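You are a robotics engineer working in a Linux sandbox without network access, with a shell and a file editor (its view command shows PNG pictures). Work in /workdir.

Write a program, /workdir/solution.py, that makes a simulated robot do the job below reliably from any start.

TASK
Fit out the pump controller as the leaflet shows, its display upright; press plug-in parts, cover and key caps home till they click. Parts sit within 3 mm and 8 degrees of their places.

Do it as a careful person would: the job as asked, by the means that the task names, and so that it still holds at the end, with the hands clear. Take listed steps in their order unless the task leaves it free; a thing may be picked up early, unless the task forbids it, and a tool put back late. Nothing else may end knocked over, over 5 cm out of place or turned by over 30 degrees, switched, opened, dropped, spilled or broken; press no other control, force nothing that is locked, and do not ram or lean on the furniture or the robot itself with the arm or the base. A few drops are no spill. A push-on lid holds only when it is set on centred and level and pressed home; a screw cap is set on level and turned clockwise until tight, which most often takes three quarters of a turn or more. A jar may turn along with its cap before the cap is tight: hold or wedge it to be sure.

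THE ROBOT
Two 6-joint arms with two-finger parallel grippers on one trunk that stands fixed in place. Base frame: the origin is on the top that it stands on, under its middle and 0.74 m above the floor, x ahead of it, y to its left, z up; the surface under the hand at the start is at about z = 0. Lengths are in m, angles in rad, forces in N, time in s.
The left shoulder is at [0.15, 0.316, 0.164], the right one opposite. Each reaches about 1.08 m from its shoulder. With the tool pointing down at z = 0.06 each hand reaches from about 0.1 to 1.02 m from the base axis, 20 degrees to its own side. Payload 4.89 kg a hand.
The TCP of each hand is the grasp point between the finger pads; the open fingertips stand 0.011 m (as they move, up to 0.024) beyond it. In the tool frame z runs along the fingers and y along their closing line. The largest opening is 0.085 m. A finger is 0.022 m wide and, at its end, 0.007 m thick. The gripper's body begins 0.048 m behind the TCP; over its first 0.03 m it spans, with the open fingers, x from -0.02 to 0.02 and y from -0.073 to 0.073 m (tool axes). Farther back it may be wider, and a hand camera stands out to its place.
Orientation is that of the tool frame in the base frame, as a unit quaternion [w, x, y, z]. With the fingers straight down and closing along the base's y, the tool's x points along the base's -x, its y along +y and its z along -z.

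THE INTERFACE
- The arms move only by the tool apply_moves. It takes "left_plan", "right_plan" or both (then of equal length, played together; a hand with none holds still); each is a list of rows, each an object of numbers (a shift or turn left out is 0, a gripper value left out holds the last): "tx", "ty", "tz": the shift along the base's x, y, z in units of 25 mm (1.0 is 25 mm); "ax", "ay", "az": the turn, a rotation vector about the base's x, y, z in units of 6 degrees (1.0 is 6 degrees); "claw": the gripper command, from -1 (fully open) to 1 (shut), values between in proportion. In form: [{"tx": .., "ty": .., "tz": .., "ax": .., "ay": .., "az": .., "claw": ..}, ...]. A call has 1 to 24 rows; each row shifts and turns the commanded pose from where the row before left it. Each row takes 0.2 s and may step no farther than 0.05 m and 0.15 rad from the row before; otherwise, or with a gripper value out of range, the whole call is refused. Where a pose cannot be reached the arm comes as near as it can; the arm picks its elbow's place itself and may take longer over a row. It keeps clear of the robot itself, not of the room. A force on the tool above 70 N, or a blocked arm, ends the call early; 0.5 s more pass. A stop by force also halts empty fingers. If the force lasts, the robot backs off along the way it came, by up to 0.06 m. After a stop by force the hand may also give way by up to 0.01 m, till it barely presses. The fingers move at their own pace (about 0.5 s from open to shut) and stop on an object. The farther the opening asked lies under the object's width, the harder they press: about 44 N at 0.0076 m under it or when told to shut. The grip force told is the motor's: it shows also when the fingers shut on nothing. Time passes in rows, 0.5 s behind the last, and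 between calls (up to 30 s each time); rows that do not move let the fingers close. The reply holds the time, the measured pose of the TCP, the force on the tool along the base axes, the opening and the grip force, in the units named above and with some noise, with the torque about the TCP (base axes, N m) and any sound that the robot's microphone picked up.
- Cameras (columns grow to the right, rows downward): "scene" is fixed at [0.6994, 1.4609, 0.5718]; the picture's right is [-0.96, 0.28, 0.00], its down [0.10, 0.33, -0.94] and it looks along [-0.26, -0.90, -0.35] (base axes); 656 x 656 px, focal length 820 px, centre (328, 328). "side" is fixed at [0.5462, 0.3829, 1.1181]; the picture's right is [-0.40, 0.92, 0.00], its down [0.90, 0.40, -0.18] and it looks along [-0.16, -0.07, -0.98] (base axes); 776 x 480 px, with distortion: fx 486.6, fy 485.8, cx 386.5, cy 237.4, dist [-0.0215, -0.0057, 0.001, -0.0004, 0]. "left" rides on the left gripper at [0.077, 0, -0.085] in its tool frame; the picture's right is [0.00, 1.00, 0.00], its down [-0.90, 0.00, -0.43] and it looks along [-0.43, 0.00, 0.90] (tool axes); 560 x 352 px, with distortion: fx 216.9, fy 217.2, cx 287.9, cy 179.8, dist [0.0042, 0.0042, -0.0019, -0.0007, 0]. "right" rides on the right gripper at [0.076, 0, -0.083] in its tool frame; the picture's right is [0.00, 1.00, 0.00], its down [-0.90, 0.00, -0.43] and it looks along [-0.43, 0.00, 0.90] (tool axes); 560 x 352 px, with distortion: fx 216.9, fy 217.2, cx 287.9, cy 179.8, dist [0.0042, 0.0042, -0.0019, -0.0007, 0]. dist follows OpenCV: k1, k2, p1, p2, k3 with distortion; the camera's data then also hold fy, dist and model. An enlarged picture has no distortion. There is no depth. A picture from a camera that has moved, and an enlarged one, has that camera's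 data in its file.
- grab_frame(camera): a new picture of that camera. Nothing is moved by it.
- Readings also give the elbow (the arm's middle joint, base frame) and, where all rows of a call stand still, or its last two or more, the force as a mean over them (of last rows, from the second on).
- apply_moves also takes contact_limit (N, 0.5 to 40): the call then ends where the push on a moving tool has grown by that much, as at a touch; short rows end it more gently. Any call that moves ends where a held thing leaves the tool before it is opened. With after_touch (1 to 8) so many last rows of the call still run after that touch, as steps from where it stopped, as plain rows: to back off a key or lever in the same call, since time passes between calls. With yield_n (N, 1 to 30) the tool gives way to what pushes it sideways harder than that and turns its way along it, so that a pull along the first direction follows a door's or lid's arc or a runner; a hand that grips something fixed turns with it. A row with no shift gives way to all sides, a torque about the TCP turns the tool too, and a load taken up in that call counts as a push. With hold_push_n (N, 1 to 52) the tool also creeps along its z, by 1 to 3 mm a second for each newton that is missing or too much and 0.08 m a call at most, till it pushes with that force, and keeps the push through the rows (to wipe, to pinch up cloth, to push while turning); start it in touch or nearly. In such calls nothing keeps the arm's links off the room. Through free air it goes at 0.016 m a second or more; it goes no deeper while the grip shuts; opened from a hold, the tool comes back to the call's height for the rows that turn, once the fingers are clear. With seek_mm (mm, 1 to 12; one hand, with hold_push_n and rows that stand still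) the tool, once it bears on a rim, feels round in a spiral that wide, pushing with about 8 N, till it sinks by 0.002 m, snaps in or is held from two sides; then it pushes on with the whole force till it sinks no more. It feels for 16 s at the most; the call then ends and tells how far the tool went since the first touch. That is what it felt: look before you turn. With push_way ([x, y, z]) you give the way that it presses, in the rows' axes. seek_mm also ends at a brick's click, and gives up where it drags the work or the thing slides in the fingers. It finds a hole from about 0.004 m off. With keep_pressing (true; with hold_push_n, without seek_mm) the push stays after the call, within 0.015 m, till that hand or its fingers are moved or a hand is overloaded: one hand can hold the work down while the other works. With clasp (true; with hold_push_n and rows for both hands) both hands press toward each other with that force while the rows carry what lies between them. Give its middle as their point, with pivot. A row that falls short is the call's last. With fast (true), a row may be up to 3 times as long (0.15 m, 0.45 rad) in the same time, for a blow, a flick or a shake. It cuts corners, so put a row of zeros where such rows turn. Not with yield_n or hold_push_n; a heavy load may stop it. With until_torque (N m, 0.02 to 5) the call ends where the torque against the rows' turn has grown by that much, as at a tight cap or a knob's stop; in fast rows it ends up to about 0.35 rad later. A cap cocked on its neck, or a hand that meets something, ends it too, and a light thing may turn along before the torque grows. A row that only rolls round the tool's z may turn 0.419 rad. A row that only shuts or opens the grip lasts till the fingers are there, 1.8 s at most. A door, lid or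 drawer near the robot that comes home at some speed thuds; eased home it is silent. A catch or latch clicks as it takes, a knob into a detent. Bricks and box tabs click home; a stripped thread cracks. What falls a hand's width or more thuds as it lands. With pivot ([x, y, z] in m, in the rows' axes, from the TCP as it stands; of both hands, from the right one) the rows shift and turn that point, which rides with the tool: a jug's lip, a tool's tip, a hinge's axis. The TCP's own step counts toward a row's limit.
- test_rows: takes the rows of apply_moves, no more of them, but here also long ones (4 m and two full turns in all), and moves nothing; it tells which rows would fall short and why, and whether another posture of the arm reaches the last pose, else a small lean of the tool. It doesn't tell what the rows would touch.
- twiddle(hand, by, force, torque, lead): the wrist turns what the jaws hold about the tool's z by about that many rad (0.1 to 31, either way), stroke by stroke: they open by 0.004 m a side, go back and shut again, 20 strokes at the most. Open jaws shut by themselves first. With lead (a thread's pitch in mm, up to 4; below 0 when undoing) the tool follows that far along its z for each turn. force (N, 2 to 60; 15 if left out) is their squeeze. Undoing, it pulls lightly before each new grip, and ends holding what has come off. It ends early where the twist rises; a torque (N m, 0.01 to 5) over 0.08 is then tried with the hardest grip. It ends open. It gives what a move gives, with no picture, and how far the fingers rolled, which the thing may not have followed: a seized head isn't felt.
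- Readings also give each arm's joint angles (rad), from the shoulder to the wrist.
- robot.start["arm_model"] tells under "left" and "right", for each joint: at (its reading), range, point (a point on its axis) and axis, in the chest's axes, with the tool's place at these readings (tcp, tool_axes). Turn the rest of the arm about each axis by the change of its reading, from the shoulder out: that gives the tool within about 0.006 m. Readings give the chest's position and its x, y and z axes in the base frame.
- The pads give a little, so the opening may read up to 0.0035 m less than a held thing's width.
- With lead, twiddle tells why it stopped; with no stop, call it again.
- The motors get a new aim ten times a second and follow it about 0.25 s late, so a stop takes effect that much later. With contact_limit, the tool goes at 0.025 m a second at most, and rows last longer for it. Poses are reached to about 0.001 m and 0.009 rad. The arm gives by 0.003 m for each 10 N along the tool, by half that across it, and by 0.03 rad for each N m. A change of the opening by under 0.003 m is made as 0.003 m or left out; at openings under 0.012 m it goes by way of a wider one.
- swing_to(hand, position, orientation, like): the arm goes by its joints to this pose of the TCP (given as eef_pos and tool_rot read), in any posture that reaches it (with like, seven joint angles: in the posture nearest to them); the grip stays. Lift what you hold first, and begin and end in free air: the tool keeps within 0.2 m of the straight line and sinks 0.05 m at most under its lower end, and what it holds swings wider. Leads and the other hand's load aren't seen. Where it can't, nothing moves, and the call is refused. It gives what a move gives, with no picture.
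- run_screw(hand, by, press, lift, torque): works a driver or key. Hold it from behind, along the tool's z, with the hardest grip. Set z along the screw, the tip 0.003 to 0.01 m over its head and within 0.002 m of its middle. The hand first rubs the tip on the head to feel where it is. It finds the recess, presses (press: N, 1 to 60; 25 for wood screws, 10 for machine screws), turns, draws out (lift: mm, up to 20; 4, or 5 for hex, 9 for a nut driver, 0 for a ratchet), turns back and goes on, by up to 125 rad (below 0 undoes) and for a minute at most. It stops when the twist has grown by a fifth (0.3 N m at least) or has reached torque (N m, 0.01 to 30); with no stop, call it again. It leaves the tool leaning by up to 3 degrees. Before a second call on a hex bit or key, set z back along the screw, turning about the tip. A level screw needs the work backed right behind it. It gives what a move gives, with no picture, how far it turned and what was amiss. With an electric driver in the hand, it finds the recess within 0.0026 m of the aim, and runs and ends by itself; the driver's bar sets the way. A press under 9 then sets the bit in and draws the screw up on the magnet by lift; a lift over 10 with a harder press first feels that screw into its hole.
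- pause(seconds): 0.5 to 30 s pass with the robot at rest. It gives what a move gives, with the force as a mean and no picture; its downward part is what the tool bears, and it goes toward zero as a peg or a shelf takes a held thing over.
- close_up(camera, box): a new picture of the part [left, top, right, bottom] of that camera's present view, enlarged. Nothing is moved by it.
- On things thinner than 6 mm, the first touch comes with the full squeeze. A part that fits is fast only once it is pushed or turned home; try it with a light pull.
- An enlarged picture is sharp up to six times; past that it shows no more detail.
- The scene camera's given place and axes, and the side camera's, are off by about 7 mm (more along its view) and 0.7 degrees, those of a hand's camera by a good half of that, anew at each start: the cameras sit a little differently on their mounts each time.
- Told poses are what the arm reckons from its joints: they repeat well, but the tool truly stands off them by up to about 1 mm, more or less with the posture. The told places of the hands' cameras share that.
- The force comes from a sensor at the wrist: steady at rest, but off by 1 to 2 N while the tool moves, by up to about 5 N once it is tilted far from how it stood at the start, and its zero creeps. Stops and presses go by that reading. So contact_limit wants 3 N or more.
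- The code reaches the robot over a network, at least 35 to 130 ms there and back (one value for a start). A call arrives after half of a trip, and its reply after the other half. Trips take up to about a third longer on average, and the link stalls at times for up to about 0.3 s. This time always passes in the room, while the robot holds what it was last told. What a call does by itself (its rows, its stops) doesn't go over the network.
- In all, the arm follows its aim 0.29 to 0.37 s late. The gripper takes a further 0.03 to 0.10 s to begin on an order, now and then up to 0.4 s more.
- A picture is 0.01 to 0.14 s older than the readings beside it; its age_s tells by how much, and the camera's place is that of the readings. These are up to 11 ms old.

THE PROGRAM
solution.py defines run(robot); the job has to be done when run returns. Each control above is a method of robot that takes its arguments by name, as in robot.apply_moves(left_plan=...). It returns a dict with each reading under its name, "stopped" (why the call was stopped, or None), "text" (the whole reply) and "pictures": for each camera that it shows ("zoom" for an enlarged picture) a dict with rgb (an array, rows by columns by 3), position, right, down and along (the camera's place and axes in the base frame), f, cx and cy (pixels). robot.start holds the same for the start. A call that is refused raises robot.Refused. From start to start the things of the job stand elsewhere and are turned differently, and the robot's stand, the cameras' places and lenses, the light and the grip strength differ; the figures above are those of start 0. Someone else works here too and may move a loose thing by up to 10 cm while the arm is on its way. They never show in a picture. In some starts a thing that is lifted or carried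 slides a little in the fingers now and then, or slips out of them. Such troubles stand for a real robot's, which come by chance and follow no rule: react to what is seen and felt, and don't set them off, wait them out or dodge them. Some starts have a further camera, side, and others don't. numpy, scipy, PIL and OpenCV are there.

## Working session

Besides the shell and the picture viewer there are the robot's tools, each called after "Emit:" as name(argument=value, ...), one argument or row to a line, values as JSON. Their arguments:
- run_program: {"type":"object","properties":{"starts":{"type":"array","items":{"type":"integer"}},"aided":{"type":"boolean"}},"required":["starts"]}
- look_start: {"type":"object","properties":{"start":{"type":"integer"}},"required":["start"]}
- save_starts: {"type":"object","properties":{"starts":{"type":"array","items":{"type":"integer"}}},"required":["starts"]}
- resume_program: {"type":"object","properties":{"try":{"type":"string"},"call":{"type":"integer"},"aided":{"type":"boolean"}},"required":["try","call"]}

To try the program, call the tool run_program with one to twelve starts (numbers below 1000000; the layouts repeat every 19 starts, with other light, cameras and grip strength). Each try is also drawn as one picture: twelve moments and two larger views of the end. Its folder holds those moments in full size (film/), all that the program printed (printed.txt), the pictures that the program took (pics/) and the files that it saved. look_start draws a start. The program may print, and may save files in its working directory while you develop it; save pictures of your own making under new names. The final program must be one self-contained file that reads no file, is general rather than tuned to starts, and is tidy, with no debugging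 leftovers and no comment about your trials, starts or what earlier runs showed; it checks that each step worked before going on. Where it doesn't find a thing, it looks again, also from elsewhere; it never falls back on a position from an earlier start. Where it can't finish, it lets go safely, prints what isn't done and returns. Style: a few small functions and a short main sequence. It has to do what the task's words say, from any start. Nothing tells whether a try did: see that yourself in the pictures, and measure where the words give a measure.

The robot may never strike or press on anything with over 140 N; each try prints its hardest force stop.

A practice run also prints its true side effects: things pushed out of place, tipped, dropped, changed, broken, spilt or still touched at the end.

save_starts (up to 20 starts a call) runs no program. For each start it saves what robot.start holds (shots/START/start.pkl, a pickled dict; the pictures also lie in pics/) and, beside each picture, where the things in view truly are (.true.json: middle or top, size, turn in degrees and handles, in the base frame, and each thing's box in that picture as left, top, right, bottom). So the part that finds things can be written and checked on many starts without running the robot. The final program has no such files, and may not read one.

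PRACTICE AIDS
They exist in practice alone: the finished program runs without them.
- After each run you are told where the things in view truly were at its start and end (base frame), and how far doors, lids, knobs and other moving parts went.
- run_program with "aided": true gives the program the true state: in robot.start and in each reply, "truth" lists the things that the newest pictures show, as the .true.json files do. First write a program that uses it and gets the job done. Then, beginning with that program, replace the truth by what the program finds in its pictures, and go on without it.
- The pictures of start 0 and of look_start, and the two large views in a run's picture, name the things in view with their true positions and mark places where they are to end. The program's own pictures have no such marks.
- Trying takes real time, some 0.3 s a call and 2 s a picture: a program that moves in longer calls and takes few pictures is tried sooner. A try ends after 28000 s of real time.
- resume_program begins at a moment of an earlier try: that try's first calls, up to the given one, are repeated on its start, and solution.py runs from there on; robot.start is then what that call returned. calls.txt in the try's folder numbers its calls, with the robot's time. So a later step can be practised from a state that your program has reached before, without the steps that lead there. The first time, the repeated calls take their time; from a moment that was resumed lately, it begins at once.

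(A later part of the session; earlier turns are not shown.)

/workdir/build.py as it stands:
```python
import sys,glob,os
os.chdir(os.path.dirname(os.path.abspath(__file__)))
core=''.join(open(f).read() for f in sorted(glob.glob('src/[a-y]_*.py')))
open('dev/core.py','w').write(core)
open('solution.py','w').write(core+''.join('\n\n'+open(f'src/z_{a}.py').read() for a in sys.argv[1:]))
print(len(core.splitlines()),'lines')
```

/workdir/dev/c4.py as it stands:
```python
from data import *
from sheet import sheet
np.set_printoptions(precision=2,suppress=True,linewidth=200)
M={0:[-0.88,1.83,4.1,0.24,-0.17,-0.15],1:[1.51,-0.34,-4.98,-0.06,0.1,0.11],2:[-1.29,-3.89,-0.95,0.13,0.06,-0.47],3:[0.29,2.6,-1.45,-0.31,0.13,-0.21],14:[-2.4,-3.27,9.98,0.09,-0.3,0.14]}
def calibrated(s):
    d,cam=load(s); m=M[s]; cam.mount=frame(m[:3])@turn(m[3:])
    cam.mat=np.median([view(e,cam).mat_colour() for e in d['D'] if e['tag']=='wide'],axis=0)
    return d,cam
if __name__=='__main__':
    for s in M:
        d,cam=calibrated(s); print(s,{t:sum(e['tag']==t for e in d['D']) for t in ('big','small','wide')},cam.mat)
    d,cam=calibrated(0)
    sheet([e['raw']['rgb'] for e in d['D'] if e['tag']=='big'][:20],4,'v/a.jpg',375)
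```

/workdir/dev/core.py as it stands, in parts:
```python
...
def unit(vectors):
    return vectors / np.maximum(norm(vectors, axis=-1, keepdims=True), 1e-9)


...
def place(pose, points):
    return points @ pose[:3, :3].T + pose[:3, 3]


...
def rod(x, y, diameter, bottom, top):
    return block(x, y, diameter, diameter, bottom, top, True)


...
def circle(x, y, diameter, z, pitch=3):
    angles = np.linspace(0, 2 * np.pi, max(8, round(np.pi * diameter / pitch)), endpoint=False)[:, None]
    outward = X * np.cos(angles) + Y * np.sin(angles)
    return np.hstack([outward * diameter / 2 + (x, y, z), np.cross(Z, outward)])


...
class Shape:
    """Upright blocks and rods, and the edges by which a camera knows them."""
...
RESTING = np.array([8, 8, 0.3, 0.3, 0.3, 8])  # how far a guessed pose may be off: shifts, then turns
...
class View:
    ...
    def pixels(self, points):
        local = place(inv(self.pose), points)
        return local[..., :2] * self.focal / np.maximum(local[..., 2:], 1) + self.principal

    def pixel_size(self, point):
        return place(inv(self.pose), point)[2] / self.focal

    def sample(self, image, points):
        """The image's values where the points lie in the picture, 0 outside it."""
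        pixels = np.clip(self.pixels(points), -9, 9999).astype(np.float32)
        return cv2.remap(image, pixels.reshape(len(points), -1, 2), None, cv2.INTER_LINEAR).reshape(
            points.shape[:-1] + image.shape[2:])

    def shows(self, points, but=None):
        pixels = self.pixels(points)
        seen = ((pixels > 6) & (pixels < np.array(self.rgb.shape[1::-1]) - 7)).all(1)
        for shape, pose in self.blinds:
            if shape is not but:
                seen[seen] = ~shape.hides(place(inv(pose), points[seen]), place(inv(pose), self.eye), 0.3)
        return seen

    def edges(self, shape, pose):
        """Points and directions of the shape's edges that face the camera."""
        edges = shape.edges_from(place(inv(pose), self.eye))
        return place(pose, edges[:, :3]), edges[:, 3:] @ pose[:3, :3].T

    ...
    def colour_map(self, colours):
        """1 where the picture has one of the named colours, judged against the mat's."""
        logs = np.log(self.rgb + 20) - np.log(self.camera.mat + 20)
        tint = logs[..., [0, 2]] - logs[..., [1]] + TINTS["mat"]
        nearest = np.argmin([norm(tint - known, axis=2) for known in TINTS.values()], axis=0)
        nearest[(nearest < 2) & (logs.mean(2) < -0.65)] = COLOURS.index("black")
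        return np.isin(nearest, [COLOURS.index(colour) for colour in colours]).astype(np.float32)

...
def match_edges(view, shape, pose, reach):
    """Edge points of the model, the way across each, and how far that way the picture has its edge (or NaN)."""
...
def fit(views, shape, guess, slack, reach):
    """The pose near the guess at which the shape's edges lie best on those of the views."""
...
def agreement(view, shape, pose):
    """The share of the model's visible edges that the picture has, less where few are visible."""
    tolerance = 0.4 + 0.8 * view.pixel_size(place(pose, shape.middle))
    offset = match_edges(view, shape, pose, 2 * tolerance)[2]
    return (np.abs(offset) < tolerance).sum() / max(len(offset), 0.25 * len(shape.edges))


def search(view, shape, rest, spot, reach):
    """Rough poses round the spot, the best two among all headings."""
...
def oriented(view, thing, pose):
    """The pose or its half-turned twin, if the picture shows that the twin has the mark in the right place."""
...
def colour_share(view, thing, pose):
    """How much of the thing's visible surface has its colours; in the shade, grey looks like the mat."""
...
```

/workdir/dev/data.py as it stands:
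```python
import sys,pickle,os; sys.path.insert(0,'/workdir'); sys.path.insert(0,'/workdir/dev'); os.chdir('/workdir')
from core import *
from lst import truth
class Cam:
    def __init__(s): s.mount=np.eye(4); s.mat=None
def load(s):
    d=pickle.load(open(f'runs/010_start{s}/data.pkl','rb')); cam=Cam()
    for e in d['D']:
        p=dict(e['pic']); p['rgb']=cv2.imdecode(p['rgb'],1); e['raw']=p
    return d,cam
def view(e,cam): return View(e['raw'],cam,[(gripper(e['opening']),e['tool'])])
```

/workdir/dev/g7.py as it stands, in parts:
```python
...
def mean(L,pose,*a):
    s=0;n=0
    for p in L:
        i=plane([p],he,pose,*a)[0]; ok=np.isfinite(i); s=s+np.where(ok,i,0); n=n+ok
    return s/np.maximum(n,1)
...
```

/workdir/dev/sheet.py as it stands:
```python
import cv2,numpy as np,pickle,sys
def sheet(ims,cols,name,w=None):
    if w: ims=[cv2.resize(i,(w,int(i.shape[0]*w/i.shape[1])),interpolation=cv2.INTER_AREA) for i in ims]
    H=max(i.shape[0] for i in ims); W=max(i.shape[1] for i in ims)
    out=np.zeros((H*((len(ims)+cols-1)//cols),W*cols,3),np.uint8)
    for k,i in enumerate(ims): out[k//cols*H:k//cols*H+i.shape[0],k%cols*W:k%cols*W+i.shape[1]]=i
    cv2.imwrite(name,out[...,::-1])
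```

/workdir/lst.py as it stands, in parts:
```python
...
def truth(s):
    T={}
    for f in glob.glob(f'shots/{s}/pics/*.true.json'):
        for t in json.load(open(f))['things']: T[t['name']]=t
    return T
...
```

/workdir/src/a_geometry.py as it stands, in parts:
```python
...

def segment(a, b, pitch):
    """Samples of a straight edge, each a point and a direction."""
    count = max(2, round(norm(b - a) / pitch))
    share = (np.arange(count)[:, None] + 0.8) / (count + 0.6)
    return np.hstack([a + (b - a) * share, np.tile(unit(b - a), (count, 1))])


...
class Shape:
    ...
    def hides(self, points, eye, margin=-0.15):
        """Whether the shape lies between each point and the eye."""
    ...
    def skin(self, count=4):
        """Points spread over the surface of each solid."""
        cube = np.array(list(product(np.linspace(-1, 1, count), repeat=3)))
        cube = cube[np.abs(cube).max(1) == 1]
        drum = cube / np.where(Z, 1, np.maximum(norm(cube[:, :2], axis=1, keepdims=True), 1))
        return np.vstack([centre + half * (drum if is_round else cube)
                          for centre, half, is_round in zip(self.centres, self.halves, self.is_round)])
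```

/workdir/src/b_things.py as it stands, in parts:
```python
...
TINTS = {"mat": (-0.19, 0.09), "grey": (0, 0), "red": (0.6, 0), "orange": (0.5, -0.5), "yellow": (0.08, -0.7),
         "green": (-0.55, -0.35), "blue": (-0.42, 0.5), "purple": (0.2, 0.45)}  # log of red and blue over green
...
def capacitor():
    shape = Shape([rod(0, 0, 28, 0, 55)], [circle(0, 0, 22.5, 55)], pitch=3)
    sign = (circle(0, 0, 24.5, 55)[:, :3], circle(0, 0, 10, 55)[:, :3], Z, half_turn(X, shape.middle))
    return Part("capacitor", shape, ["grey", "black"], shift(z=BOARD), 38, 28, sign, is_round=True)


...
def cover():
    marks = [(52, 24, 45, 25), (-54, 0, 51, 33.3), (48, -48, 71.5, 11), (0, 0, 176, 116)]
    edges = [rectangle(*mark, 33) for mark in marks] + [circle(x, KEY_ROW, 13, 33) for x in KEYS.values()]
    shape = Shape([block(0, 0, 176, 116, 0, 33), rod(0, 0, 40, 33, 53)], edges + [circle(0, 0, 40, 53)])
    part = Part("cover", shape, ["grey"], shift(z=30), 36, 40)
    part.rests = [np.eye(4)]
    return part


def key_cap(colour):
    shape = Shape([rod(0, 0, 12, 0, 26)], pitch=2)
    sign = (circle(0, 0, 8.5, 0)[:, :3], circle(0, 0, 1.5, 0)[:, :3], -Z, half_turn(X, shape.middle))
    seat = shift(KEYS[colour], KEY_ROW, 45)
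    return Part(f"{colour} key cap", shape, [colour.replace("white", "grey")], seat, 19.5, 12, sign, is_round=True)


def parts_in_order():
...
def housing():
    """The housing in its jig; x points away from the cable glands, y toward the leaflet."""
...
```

View /workdir/v/a.jpg

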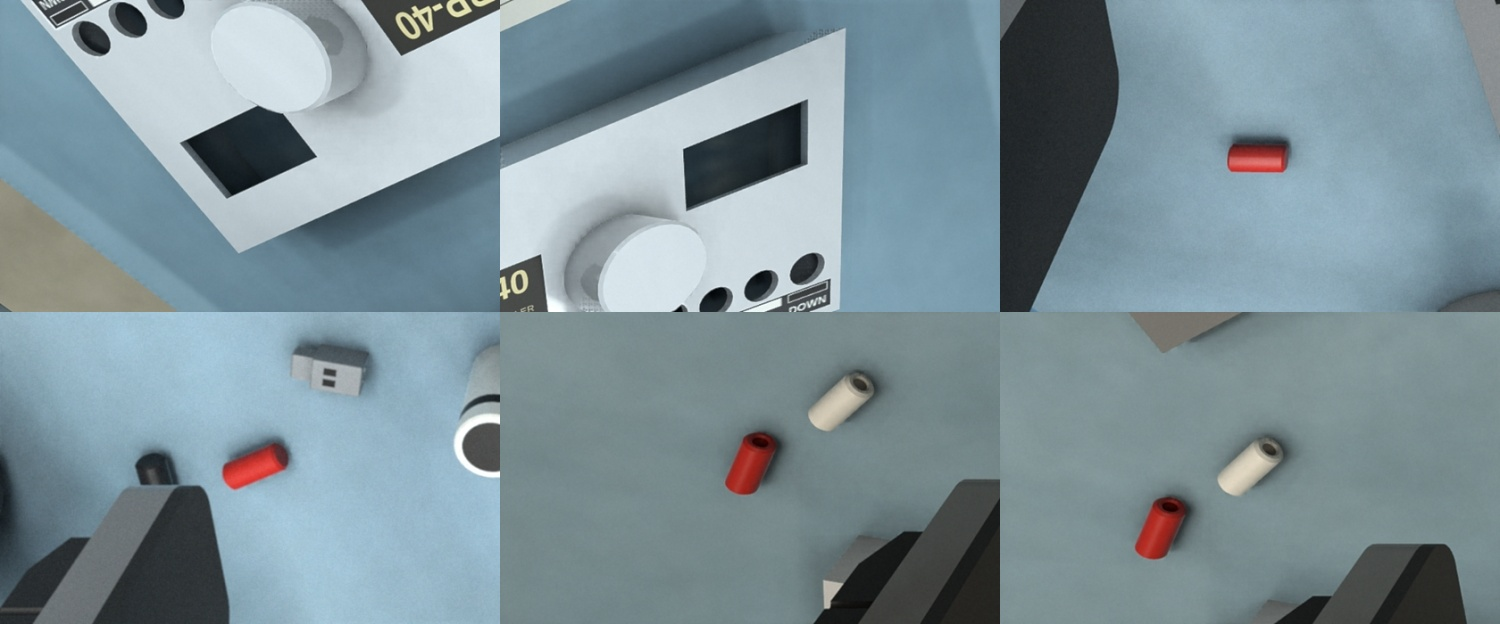

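```bash
cd /workdir && sed -i 's/circle(x, KEY_ROW, 13, 33)/circle(x, KEY_ROW, 13.8, 33)/' src/b_things.py && python3 build.py && cat > dev/c7.py <<'E'
from c4 import *
N={'grey plug':'grey terminal plug','orange plug':'orange terminal plug','green plug':'green terminal plug','flow module':'purple flow module','capacitor':'white capacitor','display':'display module','cover':'controller cover'}
if __name__=='__main__':
  for s in map(int,sys.argv[1:]):
    d,cam=calibrated(s); T=truth(s); C=[]
    for i,e in enumerate(d['D']):
        if e['tag']!='small': continue
        v=view(e,cam)
        for t in parts_in_order():
            if t.name=='cover': continue
            near=e['spot']+np.array(list(product(np.linspace(-8,8,5),np.linspace(-8,8,5),[0])))
            if v.sample(v.colour_map(t.colours),near).mean()<0.15: continue
            size=t.shape.size.max(); reach=0.3*size+6
            for r,rest in enumerate(t.rests[:2]):
                for g in search(v,t.shape,rest,e['spot'],reach):
                    p=fit([v],t.shape,g,RESTING,max(reach/6,2.5))
                    if t.sign: p=oriented(v,t,p)
                    tr=T.get(N.get(t.name,t.name)); err=norm(place(p,t.shape.middle)-np.array(tr['centre'])*1000) if tr else -1
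                    C.append(dict(s=s,i=i,name=t.name,rest=r,pose=p,err=err,ok_rest=tr is not None and (tr['tilt']>45)==(r==0)))
    pickle.dump(C,open(f'dev/c7_{s}.pkl','wb')); print(s,len(C),flush=True)
E
export OMP_NUM_THREADS=1 OPENBLAS_NUM_THREADS=1; time (python3 dev/c7.py 0 1 2 & python3 dev/c7.py 3 14; wait)
```

```text
822 lines
3 784
0 836
14 748
1 756
2 852
real	2m49.230s
user	4m29.965s
sys	0m6.123s
```

```bash
cd /workdir && cat > dev/c8.py <<'E'
from c7 import *
P={t.name:t for t in parts_in_order()}
def feats(view,t,pose):
    shape=t.shape; ps=view.pixel_size(place(pose,shape.middle)); tol=0.4+0.8*ps
    points,along=view.edges(shape,pose); n_all=len(points); seen=view.shows(points,but=shape); points,along=points[seen],along[seen]
    if len(points)<5: return None
    across=unit(np.cross(points-view.eye,along)); step=0.7*ps; count=12
    offsets=np.arange(-count,count+1)*step; comb=points[:,None]+offsets[:,None]*across[:,None]
    profile=np.mean([view.sample(view.rgb,comb+k*step*along[:,None]) for k in(-3,0,3)],axis=0)
    slope=norm(profile[:,2:]-profile[:,:-2],axis=2)/1.4
    return dict(slope=slope.astype(np.float16),step=step,tol=tol,n_all=n_all,grain=view.grain,a=agreement(view,shape,pose),col=colour_share(view,t,pose),ps=ps)
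A=[]
for s in M:
    d,cam=calibrated(s); C=pickle.load(open(f'dev/c7_{s}.pkl','rb')); last=None
    for c in C:
        if c['i']!=last: v=view(d['D'][c['i']],cam); last=c['i']
        if agreement(v,P[c['name']].shape,c['pose'])<0.55: continue
        f=feats(v,P[c['name']],c['pose'])
        if f: A.append({**c,**f})
pickle.dump(A,open('dev/c8.pkl','wb')); print(len(A))
E
time python3 dev/c8.py
cat > dev/c9.py <<'E'
from c7 import *
A=pickle.load(open('dev/c8.pkl','rb'))
def score(c,k=1.5,prom=0,lag=4,tolk=1,b=0.8):
    s=c['slope'].astype(float); n=s.shape[1]; mid=n//2; off=(np.arange(n)-mid)*c['step']
    ok=np.zeros(len(s),bool)
    for j in np.where(np.abs(off)<c['tol']*tolk)[0]:
        lo=np.maximum(s[:,max(j-lag,0):j].min(1),s[:,j+1:j+lag+1].min(1))
        ok|=(s[:,j]>=s[:,j-1])&(s[:,j]>s[:,j+1])&(s[:,j]>k*c['grain']+b)&(s[:,j]*(1-prom)>=lo)
    return ok.sum()/max(len(s),0.85*c['n_all'])
def table(**kw):
    G={}
    for c in A:
        if c['col']<0.35: continue
        key=(c['s'],c['i'],c['name']); sc=score(c,**kw)
        if sc>G.get(key,(0,))[0]: G[key]=(sc,c)
    T=np.array([sc for sc,c in G.values() if 0<=c['err']<5 and c['ok_rest']]); Fa=sorted([(sc,c['s'],c['i'],c['name'],round(c['err']),c['rest'],round(c['col'],2)) for sc,c in G.values() if c['err']>=5 or (c['err']>=0 and not c['ok_rest'])],reverse=True)
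    return T,Fa,G
if __name__=='__main__':
  for kw in (dict(),dict(prom=0.25),dict(prom=0.4),dict(prom=0.4,lag=5),dict(prom=0.5,lag=6),dict(prom=0.4,lag=5,tolk=0.7),dict(prom=0.4,lag=5,k=2.5),dict(prom=0.4,lag=5,k=1,b=0.5)):
    T,Fa,G=table(**kw); f=np.array([x[0] for x in Fa])
    print(kw,len(T),'true pct',np.percentile(T,[3,10,25,50]),'false top',f[[0,2,5,10,20,40]])
E
python3 dev/c9.py
```

```text
1808
{} 210 true pct [0.75 0.82 0.91 0.96] false top [0.96 0.91 0.88 0.87 0.83 0.8 ]
{'prom': 0.25} 214 true pct [0.61 0.73 0.84 0.91] false top [0.92 0.88 0.83 0.81 0.77 0.72]
{'prom': 0.4} 214 true pct [0.5  0.63 0.78 0.86] false top [0.9  0.82 0.79 0.76 0.73 0.69]
{'prom': 0.4, 'lag': 5} 214 true pct [0.55 0.68 0.8  0.88] false top [0.92 0.83 0.79 0.78 0.75 0.7 ]
{'prom': 0.5, 'lag': 6} 214 true pct [0.52 0.62 0.77 0.86] false top [0.92 0.82 0.79 0.76 0.73 0.7 ]
{'prom': 0.4, 'lag': 5, 'tolk': 0.7} 214 true pct [0.49 0.62 0.72 0.79] false top [0.92 0.76 0.73 0.7  0.67 0.62]
{'prom': 0.4, 'lag': 5, 'k': 2.5} 214 true pct [0.55 0.68 0.8  0.88] false top [0.9  0.82 0.78 0.76 0.73 0.68]
{'prom': 0.4, 'lag': 5, 'k': 1, 'b': 0.5} 214 true pct [0.55 0.68 0.81 0.88] false top [0.94 0.88 0.84 0.81 0.77 0.73]
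real	0m44.032s
user	0m40.178s
sys	0m3.485s
```

```bash
cd /workdir && cat > dev/c10.py <<'E'
from c9 import *
from sheet import sheet
T,Fa,G=table(prom=0.15)
P={t.name:t for t in parts_in_order()}; D={s:calibrated(s) for s in M}
def pic(sc,c):
    d,cam=D[c['s']]; v=view(d['D'][c['i']],cam); sh=P[c['name']].shape; im=d['D'][c['i']]['raw']['rgb'].copy()
    pts,_,off=match_edges(v,sh,c['pose'],2*c['tol'])
    for (u,w),o in zip(v.pixels(pts),off): cv2.circle(im,(int(round(u)),int(round(w))),1,(255,0,255) if abs(o)<c['tol'] else (255,255,0),-1)
    u,w=v.pixels(place(c['pose'],sh.middle)).astype(int); im=cv2.copyMakeBorder(im,200,200,200,200,0)[w+100:w+300,u+100:u+300].copy()
    cv2.putText(im,f"{c['name'][:12]} {sc:.2f} {c['col']:.1f}",(2,14),0,0.45,(255,0,0),1); cv2.putText(im,f"s{c['s']} e{c['err']:.0f} ps{c['ps']:.2f}",(2,195),0,0.45,(255,0,0),1); return im
L=sorted(G.values(),key=lambda x:-x[0]); tr=lambda c:0<=c['err']<5 and c['ok_rest']
sheet([pic(*x) for x in [x for x in L if not tr(x[1]) and x[1]['err']>=0][:28]+[x for x in L if tr(x[1])][-21:]],7,'v/a.jpg')
E
python3 dev/c10.py
```

```text
(no output)
```

View /workdir/v/a.jpg

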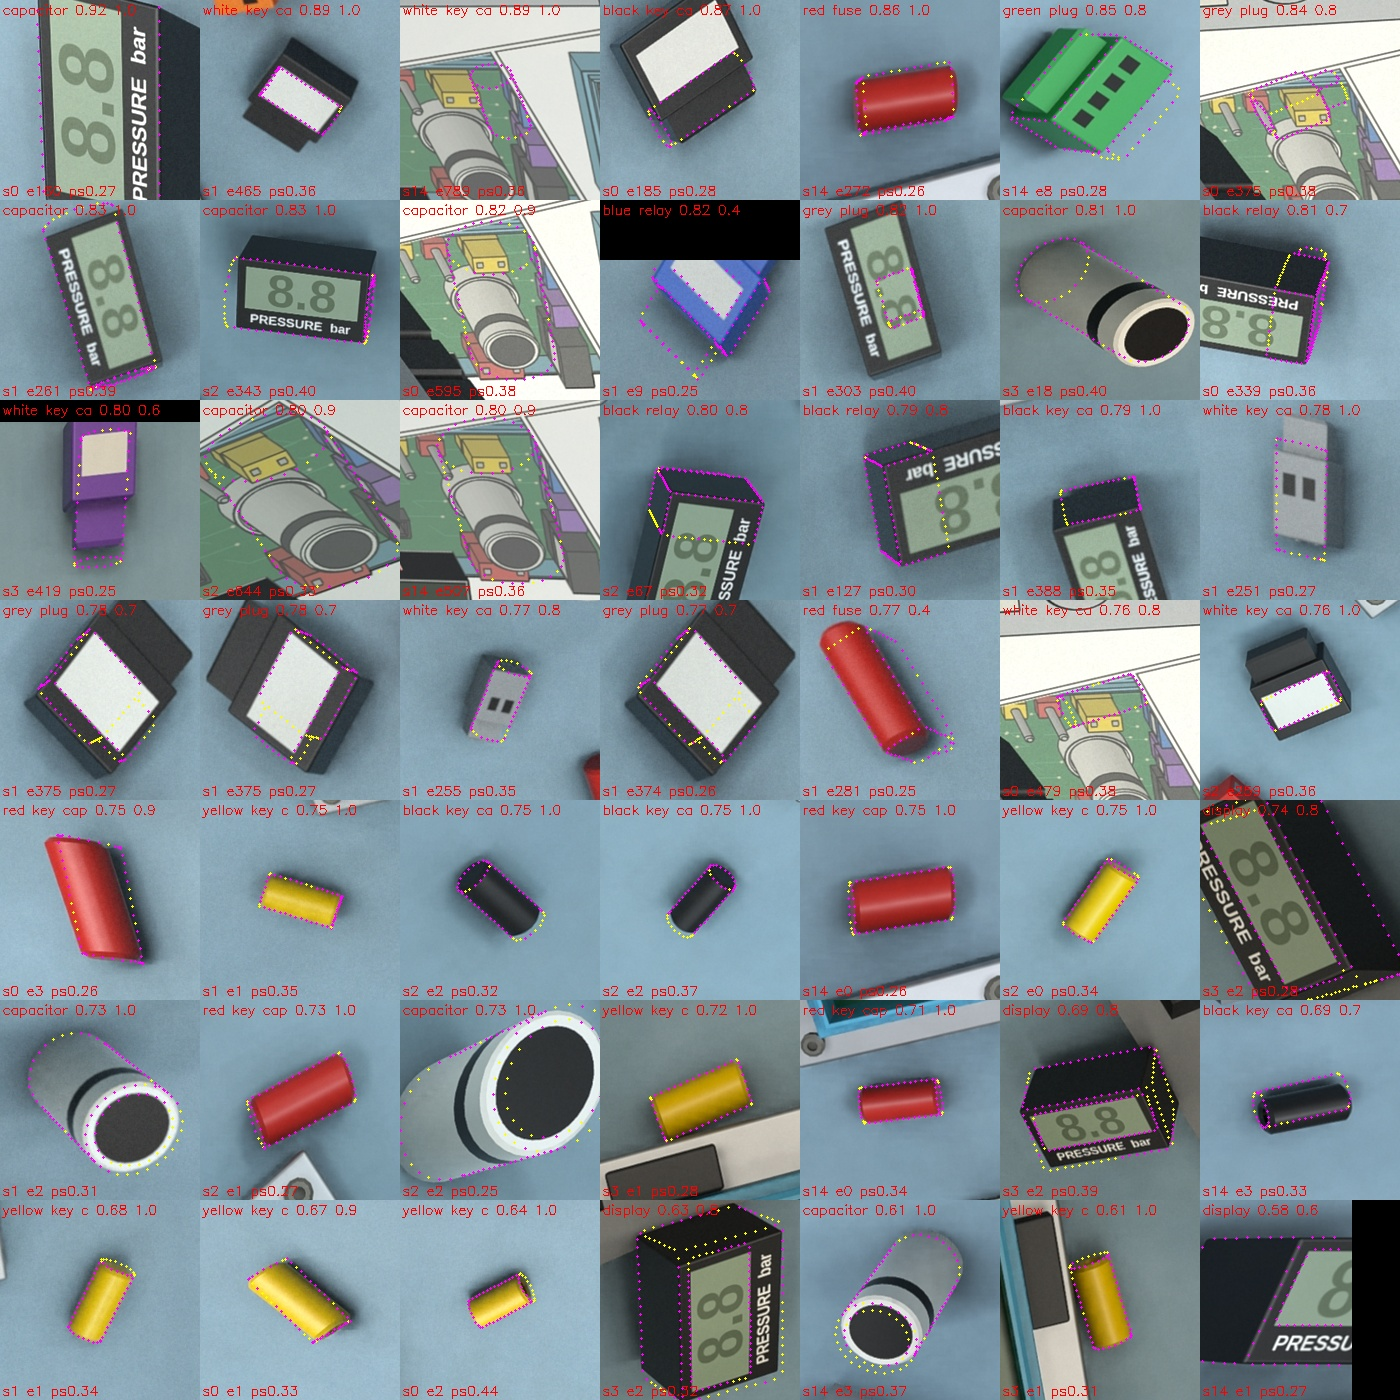

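```bash
cd /workdir && cat > dev/c11.py <<'E'
from c9 import *
from sheet import sheet
T,Fa,G=table(prom=0.0)
P={t.name:t for t in parts_in_order()}; D={s:calibrated(s) for s in M}
def pic(sc,c,r):
    d,cam=D[c['s']]; v=view(d['D'][c['i']],cam); sh=P[c['name']].shape; im=d['D'][c['i']]['raw']['rgb'].copy()
    u,w=v.pixels(place(c['pose'],sh.middle)).astype(int); im=cv2.copyMakeBorder(im,200,200,200,200,0)[w+200-r:w+200+r,u+200-r:u+200+r]
    return cv2.resize(im,(370,370),interpolation=cv2.INTER_CUBIC)
L=sorted([x for x in G.values() if 0<=x[1]['err']<5 and x[1]['ok_rest']],key=lambda x:x[1]['ps'])
sheet([pic(*x,70) for x in L if 'key cap' in x[1]['name']][:8]+[pic(*x,130) for x in L if 'capac' in x[1]['name']][:4],4,'v/a.jpg')
E
python3 dev/c11.py
```

```text
(no output)
```

View /workdir/v/a.jpg

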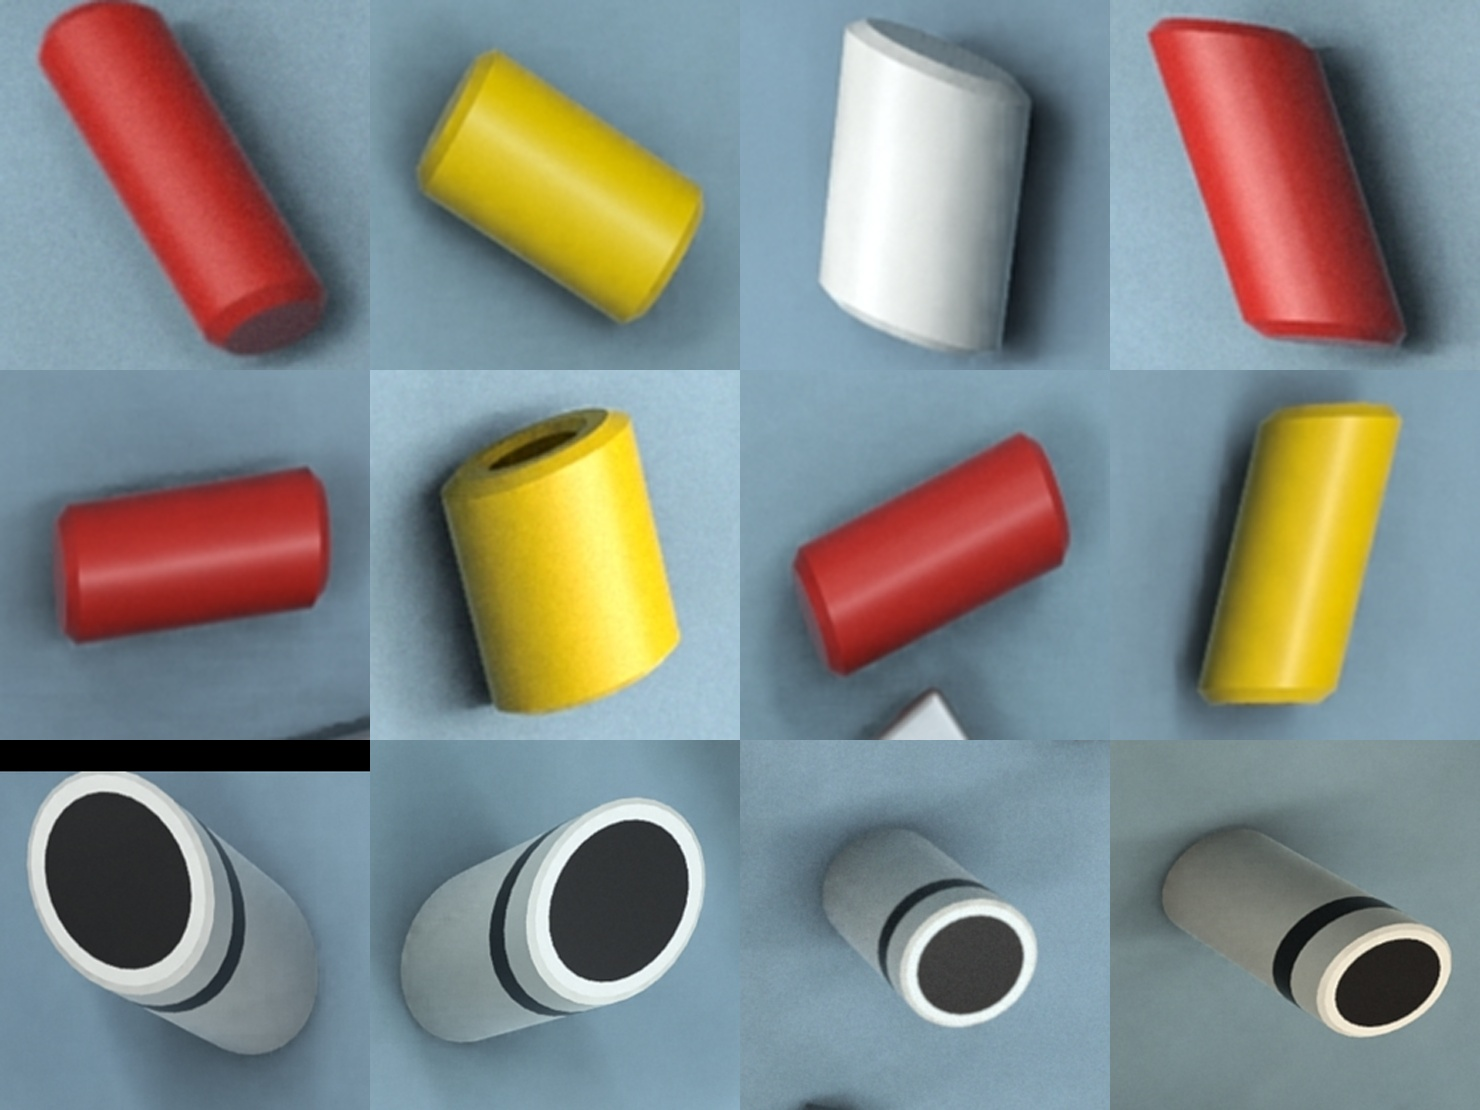

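```bash
cd /workdir && cat > dev/c12.py <<'E'
from c9 import *
T,Fa,G=table(prom=0.0)
P={t.name:t for t in parts_in_order()}; D={s:calibrated(s) for s in M}
L=[c for sc,c in G.values() if 0<=c['err']<5 and c['ok_rest']]
V=lambda c:view(D[c['s']][0]['D'][c['i']],D[c['s']][1])
cap=[(V(c),c['pose']) for c in L if c['name']=='capacitor']; print(len(cap))
def mk(disc,b0,b1,c=1.2): return Shape([rod(0,0,28,c,55-c),rod(0,0,28-2*c,0,55)],[circle(0,0,disc,55),circle(0,0,28,b0),circle(0,0,28,b1)],pitch=3)
sh=Shape([rod(0,0,28,1.2,53.8),rod(0,0,25.6,0,55)],[circle(0,0,20.5,55)],pitch=3)
cap=[(v,fit([v],sh,p,RESTING,3)) for v,p in cap]; print([round(agreement(v,sh,p),2) for v,p in cap])
# brightness along the flank facing the camera and along the radius
zs=np.arange(36,55,0.5); rs=np.arange(8,14,0.25); a=[];b=[]
for v,p in cap:
    o=unit(place(inv(p),v.eye)*[1,1,0]); t=np.cross(Z,o)
    a.append(v.sample(v.rgb,place(p,o*14+zs[:,None]*Z)).mean(1)); b.append(np.mean([v.sample(v.rgb,place(p,55*Z+k*rs[:,None]*t)).mean(1) for k in(1,-1)],0))
print(dict(zip(zs.tolist(),np.median(a,0).round().tolist()))); print(dict(zip(rs.tolist(),np.median(b,0).round().tolist())))
caps=[(V(c),c['pose']) for c in L if 'key cap' in c['name']]
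for name,sh in dict(plain=Shape([rod(0,0,12,0,26)],pitch=2),short=Shape([rod(0,0,11.8,0.6,25.4)],pitch=2),short2=Shape([rod(0,0,11.6,0.4,25.6)],pitch=2),two=Shape([rod(0,0,12,1.2,24.8),rod(0,0,9.6,0,26)],pitch=2),two1=Shape([rod(0,0,12,1,25),rod(0,0,10,0,26)],pitch=2)).items():
    print(name,np.percentile([agreement(v,sh,fit([v],sh,p,RESTING,2.5)) for v,p in caps],[3,10,25,50]))
E
python3 dev/c12.py
```

```text
10
[np.float64(0.91), np.float64(0.88), np.float64(0.9), np.float64(0.95), np.float64(0.89), np.float64(0.96), np.float64(0.91), np.float64(0.92), np.float64(0.96), np.float64(0.82)]
{36.0: 137.0, 36.5: 138.0, 37.0: 139.0, 37.5: 139.0, 38.0: 139.0, 38.5: 136.0, 39.0: 128.0, 39.5: 115.0, 40.0: 87.0, 40.5: 61.0, 41.0: 45.0, 41.5: 40.0, 42.0: 38.0, 42.5: 37.0, 43.0: 36.0, 43.5: 35.0, 44.0: 36.0, 44.5: 40.0, 45.0: 53.0, 45.5: 78.0, 46.0: 109.0, 46.5: 130.0, 47.0: 138.0, 47.5: 139.0, 48.0: 139.0, 48.5: 139.0, 49.0: 140.0, 49.5: 141.0, 50.0: 141.0, 50.5: 141.0, 51.0: 141.0, 51.5: 140.0, 52.0: 140.0, 52.5: 140.0, 53.0: 145.0, 53.5: 159.0, 54.0: 176.0, 54.5: 194.0}
{8.0: 48.0, 8.25: 48.0, 8.5: 48.0, 8.75: 48.0, 9.0: 48.0, 9.25: 48.0, 9.5: 48.0, 9.75: 48.0, 10.0: 48.0, 10.25: 52.0, 10.5: 70.0, 10.75: 113.0, 11.0: 173.0, 11.25: 212.0, 11.5: 229.0, 11.75: 234.0, 12.0: 234.0, 12.25: 234.0, 12.5: 231.0, 12.75: 226.0, 13.0: 219.0, 13.25: 211.0, 13.5: 203.0, 13.75: 190.0}
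plain [0.79 0.79 0.82 0.84]
short [0.81 0.86 0.89 0.91]
short2 [0.78 0.8  0.87 0.9 ]
two [0.77 0.83 0.89 0.92]
two1 [0.76 0.84 0.89 0.93]
```

```bash
cd /workdir && python3 - <<'E'
p='src/a_geometry.py'; s=open(p).read()
s=s.replace('''def segment(a, b, pitch):''','''def drum(diameter, length, chamfer=1.2):
    return [rod(0, 0, diameter, chamfer, length - chamfer), rod(0, 0, diameter - 2 * chamfer, 0, length)]


def segment(a, b, pitch):''')
s=s.replace("drum = cube / np.where","barrel = cube / np.where").replace("(drum if is_round else cube)","(barrel if is_round else cube)")
open(p,'w').write(s)
p='src/b_things.py'; s=open(p).read()
s=s.replace('Shape([rod(0, 0, 28, 0, 55)], [circle(0, 0, 22.5, 55)], pitch=3)','Shape(drum(28, 55), [circle(0, 0, 21.7, 55), circle(0, 0, 28, 40), circle(0, 0, 28, 45.6)], pitch=3)')
s=s.replace('circle(0, 0, 24.5, 55)','circle(0, 0, 24, 55)').replace('Shape([rod(0, 0, 12, 0, 26)], pitch=2)','Shape(drum(12, 26), pitch=2)').replace('circle(0, 0, 8.5, 0)','circle(0, 0, 8.2, 0)')
open(p,'w').write(s)
E
python3 build.py; cat > dev/c13.py <<'E'
from c7 import *
A=pickle.load(open('dev/c8.pkl','rb')); P={t.name:t for t in parts_in_order()}; D={s:calibrated(s) for s in M}
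H=housing(); out=[]; last=None
def ring(view,shape,pose,d):
    points,along=view.edges(shape,pose); across=unit(np.cross(points-view.eye,along))
    beside=np.vstack([points+d*across,points-d*across]); beyond=beside+150*unit(beside-view.eye)
    free=view.shows(beyond,but=shape)&~shape.hides(place(inv(pose),beyond),place(inv(pose),view.eye),0.6*d)
    return beside[free]
for c in A:
    if c['col']<0.35: continue
    if (c['s'],c['i'])!=last:
        d,cam=D[c['s']]; v=view(d['D'][c['i']],cam); v.blinds.append((H.shape,d['housing'])); last=(c['s'],c['i']); mat=v.colour_map(['mat'])
    t=P[c['name']]; p=c['pose']
    if t.is_round: p=fit([v],t.shape,p,RESTING,2.5)
    tol=0.4+0.8*v.pixel_size(place(p,t.shape.middle)); off=match_edges(v,t.shape,p,2*tol)[2]
    a=(np.abs(off)<tol).sum()/max(len(off),0.6*len(v.edges(t.shape,p)[0]))
    iso=[]
    for dd in (2,3,5):
        b=ring(v,t.shape,p,dd); iso.append((v.sample(mat,b).sum()+1)/(len(b)+1) if len(b) else 1)
    out.append({k:c[k] for k in('s','i','name','rest','err','ok_rest','ps')}|dict(pose=p,a=a,iso=iso,col=colour_share(v,t,p),tol=tol))
pickle.dump(out,open('dev/c13.pkl','wb'))
E
time python3 dev/c13.py; cat > dev/c14.py <<'E'
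from c7 import *
A=pickle.load(open('dev/c13.pkl','rb'))
tr=lambda c:0<=c['err']<5 and c['ok_rest']
def table(f,compete):
    G={}
    for c in A:
        key=(c['s'],c['i'],'' if compete else c['name']); sc=f(c)
        if sc>G.get(key,(0,))[0]: G[key]=(sc,c)
    return sorted(G.values(),key=lambda x:-x[0])
if __name__=='__main__':
  for k in range(3): print('iso true',np.percentile([c['iso'][k] for c in A if tr(c) and c['a']>0.8],[1,3,10,25,50]),'false',np.percentile([c['iso'][k] for c in A if c['err']>12 and c['a']>0.75],[50,75,90,97]))
  print('col true',np.percentile([c['col'] for c in A if tr(c) and c['a']>0.8],[1,3,10,25,50]))
  for name,f in dict(a=lambda c:c['a'],i2=lambda c:c['a']*min(1,c['iso'][0]+0.3),i3=lambda c:c['a']*min(1,c['iso'][1]+0.3),i3b=lambda c:c['a']*min(1,c['iso'][1]+0.15),i3c=lambda c:c['a']*min(1,c['iso'][1]+0.2)*min(1,c['col']+0.4),i5=lambda c:c['a']*min(1,c['iso'][2]+0.3)).items():
    for compete in(0,1):
        L=table(f,compete); T=[s for s,c in L if tr(c)]; F=np.array([s for s,c in L if not tr(c) and c['err']>=0])
        print(name,compete,len(T),np.percentile(T,[3,10,25,50]),F[[0,2,5,10,20]])
E
python3 dev/c14.py
```

```text
826 lines
iso true [0.73 0.75 0.82 0.97 1.  ] false [0.68 0.87 0.9  1.  ]
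iso true [0.82 0.84 1.   1.   1.  ] false [0.72 0.87 0.92 1.  ]
iso true [0.9  0.98 1.   1.   1.  ] false [0.83 0.89 1.   1.  ]
col true [0.53 0.62 0.75 0.91 0.98]
a 0 213 [0.77 0.87 0.93 0.96] [1.   0.88 0.83 0.81 0.79]
a 1 213 [0.77 0.87 0.93 0.96] [1.   0.86 0.81 0.74 0.69]
i2 0 213 [0.76 0.87 0.93 0.96] [1.   0.84 0.82 0.8  0.74]
i2 1 213 [0.76 0.87 0.93 0.96] [1.   0.84 0.71 0.68 0.61]
i3 0 213 [0.77 0.87 0.93 0.96] [1.   0.86 0.82 0.81 0.76]
i3 1 213 [0.77 0.87 0.93 0.96] [1.   0.84 0.71 0.68 0.61]
i3b 0 215 [0.74 0.87 0.92 0.96] [0.9  0.83 0.81 0.75 0.71]
i3b 1 215 [0.74 0.87 0.92 0.96] [0.9  0.7  0.68 0.63 0.57]
i3c 0 214 [0.73 0.87 0.92 0.96] [0.84 0.83 0.81 0.75 0.71]
i3c 1 214 [0.73 0.87 0.92 0.96] [0.84 0.71 0.7  0.64 0.51]
i5 0 213 [0.77 0.87 0.93 0.96] [1.   0.88 0.82 0.81 0.77]
i5 1 213 [0.77 0.87 0.93 0.96] [1.   0.84 0.72 0.7  0.61]
real	0m55.012s
user	0m51.189s
sys	0m3.852s
```

```bash
cd /workdir && cat > dev/c15.py <<'E'
from c7 import *
for s in M:
    d,cam=calibrated(s); T=truth(s); o=[]
    for e in d['D']:
        if e['tag']!='wide': continue
        v=view(e,cam); logs=np.log(v.rgb+20)-np.log(cam.mat+20); im=np.dstack([logs[...,[0,2]]-logs[...,[1]]+TINTS['mat'],logs.mean(2)]).astype(np.float32)
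        r=[]
        for n,p in (('bh',place(d['housing'],np.array([-225,20,14.]))),('gh',place(d['housing'],np.array([235,-35,14.]))),*((k,np.array(T[k]['centre'])*1000) for k in('grey terminal plug','black key cap','white key cap') if k in T)):
            P=p+np.array(list(product((-2,0,2),(-2,0,2),[0])))*(8 if n[1]=='h' else 1)
            if v.shows(P).all(): r.append(f"{n[:8]} {np.median(v.sample(im,P),0)}")
        print(s,' | '.join(r))
E
python3 dev/c15.py
```

```text
0 gh [-0.06  0.02 -0.13] | grey ter [-0.06  0.02 -0.3 ] | black ke [-0.09  0.04 -0.61] | white ke [-0.18  0.08 -0.06]
0 bh [-0.04  0.03 -0.63] | gh [-0.06  0.03 -0.14] | grey ter [-0.07  0.02 -0.32] | black ke [-0.07  0.03 -0.63] | white ke [-0.18  0.08 -0.02]
0 bh [-0.04  0.03 -0.64] | grey ter [-0.06  0.03 -0.36] | black ke [-0.05  0.03 -0.73] | white ke [-0.18  0.09 -0.05]
0 bh [-0.04  0.03 -0.66] | gh [-0.06  0.03 -0.21] | grey ter [-0.06  0.03 -0.38] | black ke [-0.05  0.03 -0.68] | white ke [-0.18  0.08 -0.15]
1 gh [-0.06  0.02 -0.17] | grey ter [-0.06  0.04 -0.31] | white ke [-0.06  0.03 -0.26]
1 bh [-0.04  0.03 -0.63] | gh [-0.06  0.02 -0.15] | grey ter [-0.06  0.02 -0.14] | white ke [-0.06  0.02 -0.24]
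1 bh [-0.04  0.04 -0.65] | grey ter [-0.05  0.03 -0.18]
1 bh [-0.05  0.02 -0.55] | gh [-0.06  0.03 -0.12] | grey ter [-0.06  0.03 -0.17] | black ke [-0.09  0.07 -0.85] | white ke [-0.06  0.03 -0.14]
2 bh [-0.04  0.03 -0.67] | gh [-0.07  0.03 -0.19] | grey ter [-0.05  0.02 -0.12] | black ke [-0.07  0.04 -0.85] | white ke [-0.19  0.09 -0.03]
2 bh [-0.04  0.03 -0.64] | grey ter [-0.07  0.03 -0.24] | white ke [-0.19  0.09 -0.01]
2 bh [-0.04  0.03 -0.64] | gh [-0.07  0.03 -0.15] | grey ter [-0.06  0.03 -0.16] | black ke [-0.06  0.04 -0.64] | white ke [-0.19  0.09 -0.01]
2 gh [-0.07  0.03 -0.21] | black ke [-0.1   0.06 -0.91] | white ke [-0.19  0.09 -0.05]
3 gh [-0.05  0.03 -0.17] | black ke [-0.07  0.04 -0.56]
3 bh [-0.03  0.03 -0.61] | gh [-0.05  0.03 -0.16] | grey ter [-0.06  0.03 -0.3 ] | black ke [-0.04  0.04 -0.7 ] | white ke [-0.19  0.09 -0.04]
3 bh [-0.03  0.03 -0.62] | grey ter [-0.07  0.03 -0.56] | black ke [-0.04  0.04 -0.61]
3 bh [-0.04  0.03 -0.51] | gh [-0.05  0.03 -0.1 ] | grey ter [-0.05  0.03 -0.02] | black ke [-0.06  0.04 -0.52]
14 gh [-0.06  0.03 -0.13] | grey ter [-0.05  0.02 -0.14] | black ke [-0.07  0.05 -0.82] | white ke [-0.18  0.08  0.02]
14 bh [-0.04  0.03 -0.62] | gh [-0.06  0.03 -0.19] | grey ter [-0.06  0.03 -0.3 ] | black ke [-0.04  0.03 -0.82] | white ke [-0.2   0.09 -0.04]
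14 bh [-0.04  0.03 -0.62] | grey ter [-0.05  0.03 -0.21]
14 bh [-0.04  0.03 -0.59] | gh [-0.06  0.03 -0.18] | grey ter [-0.05  0.02 -0.2 ] | black ke [-0.07  0.04 -0.9 ] | white ke [-0.2   0.09 -0.07]
```

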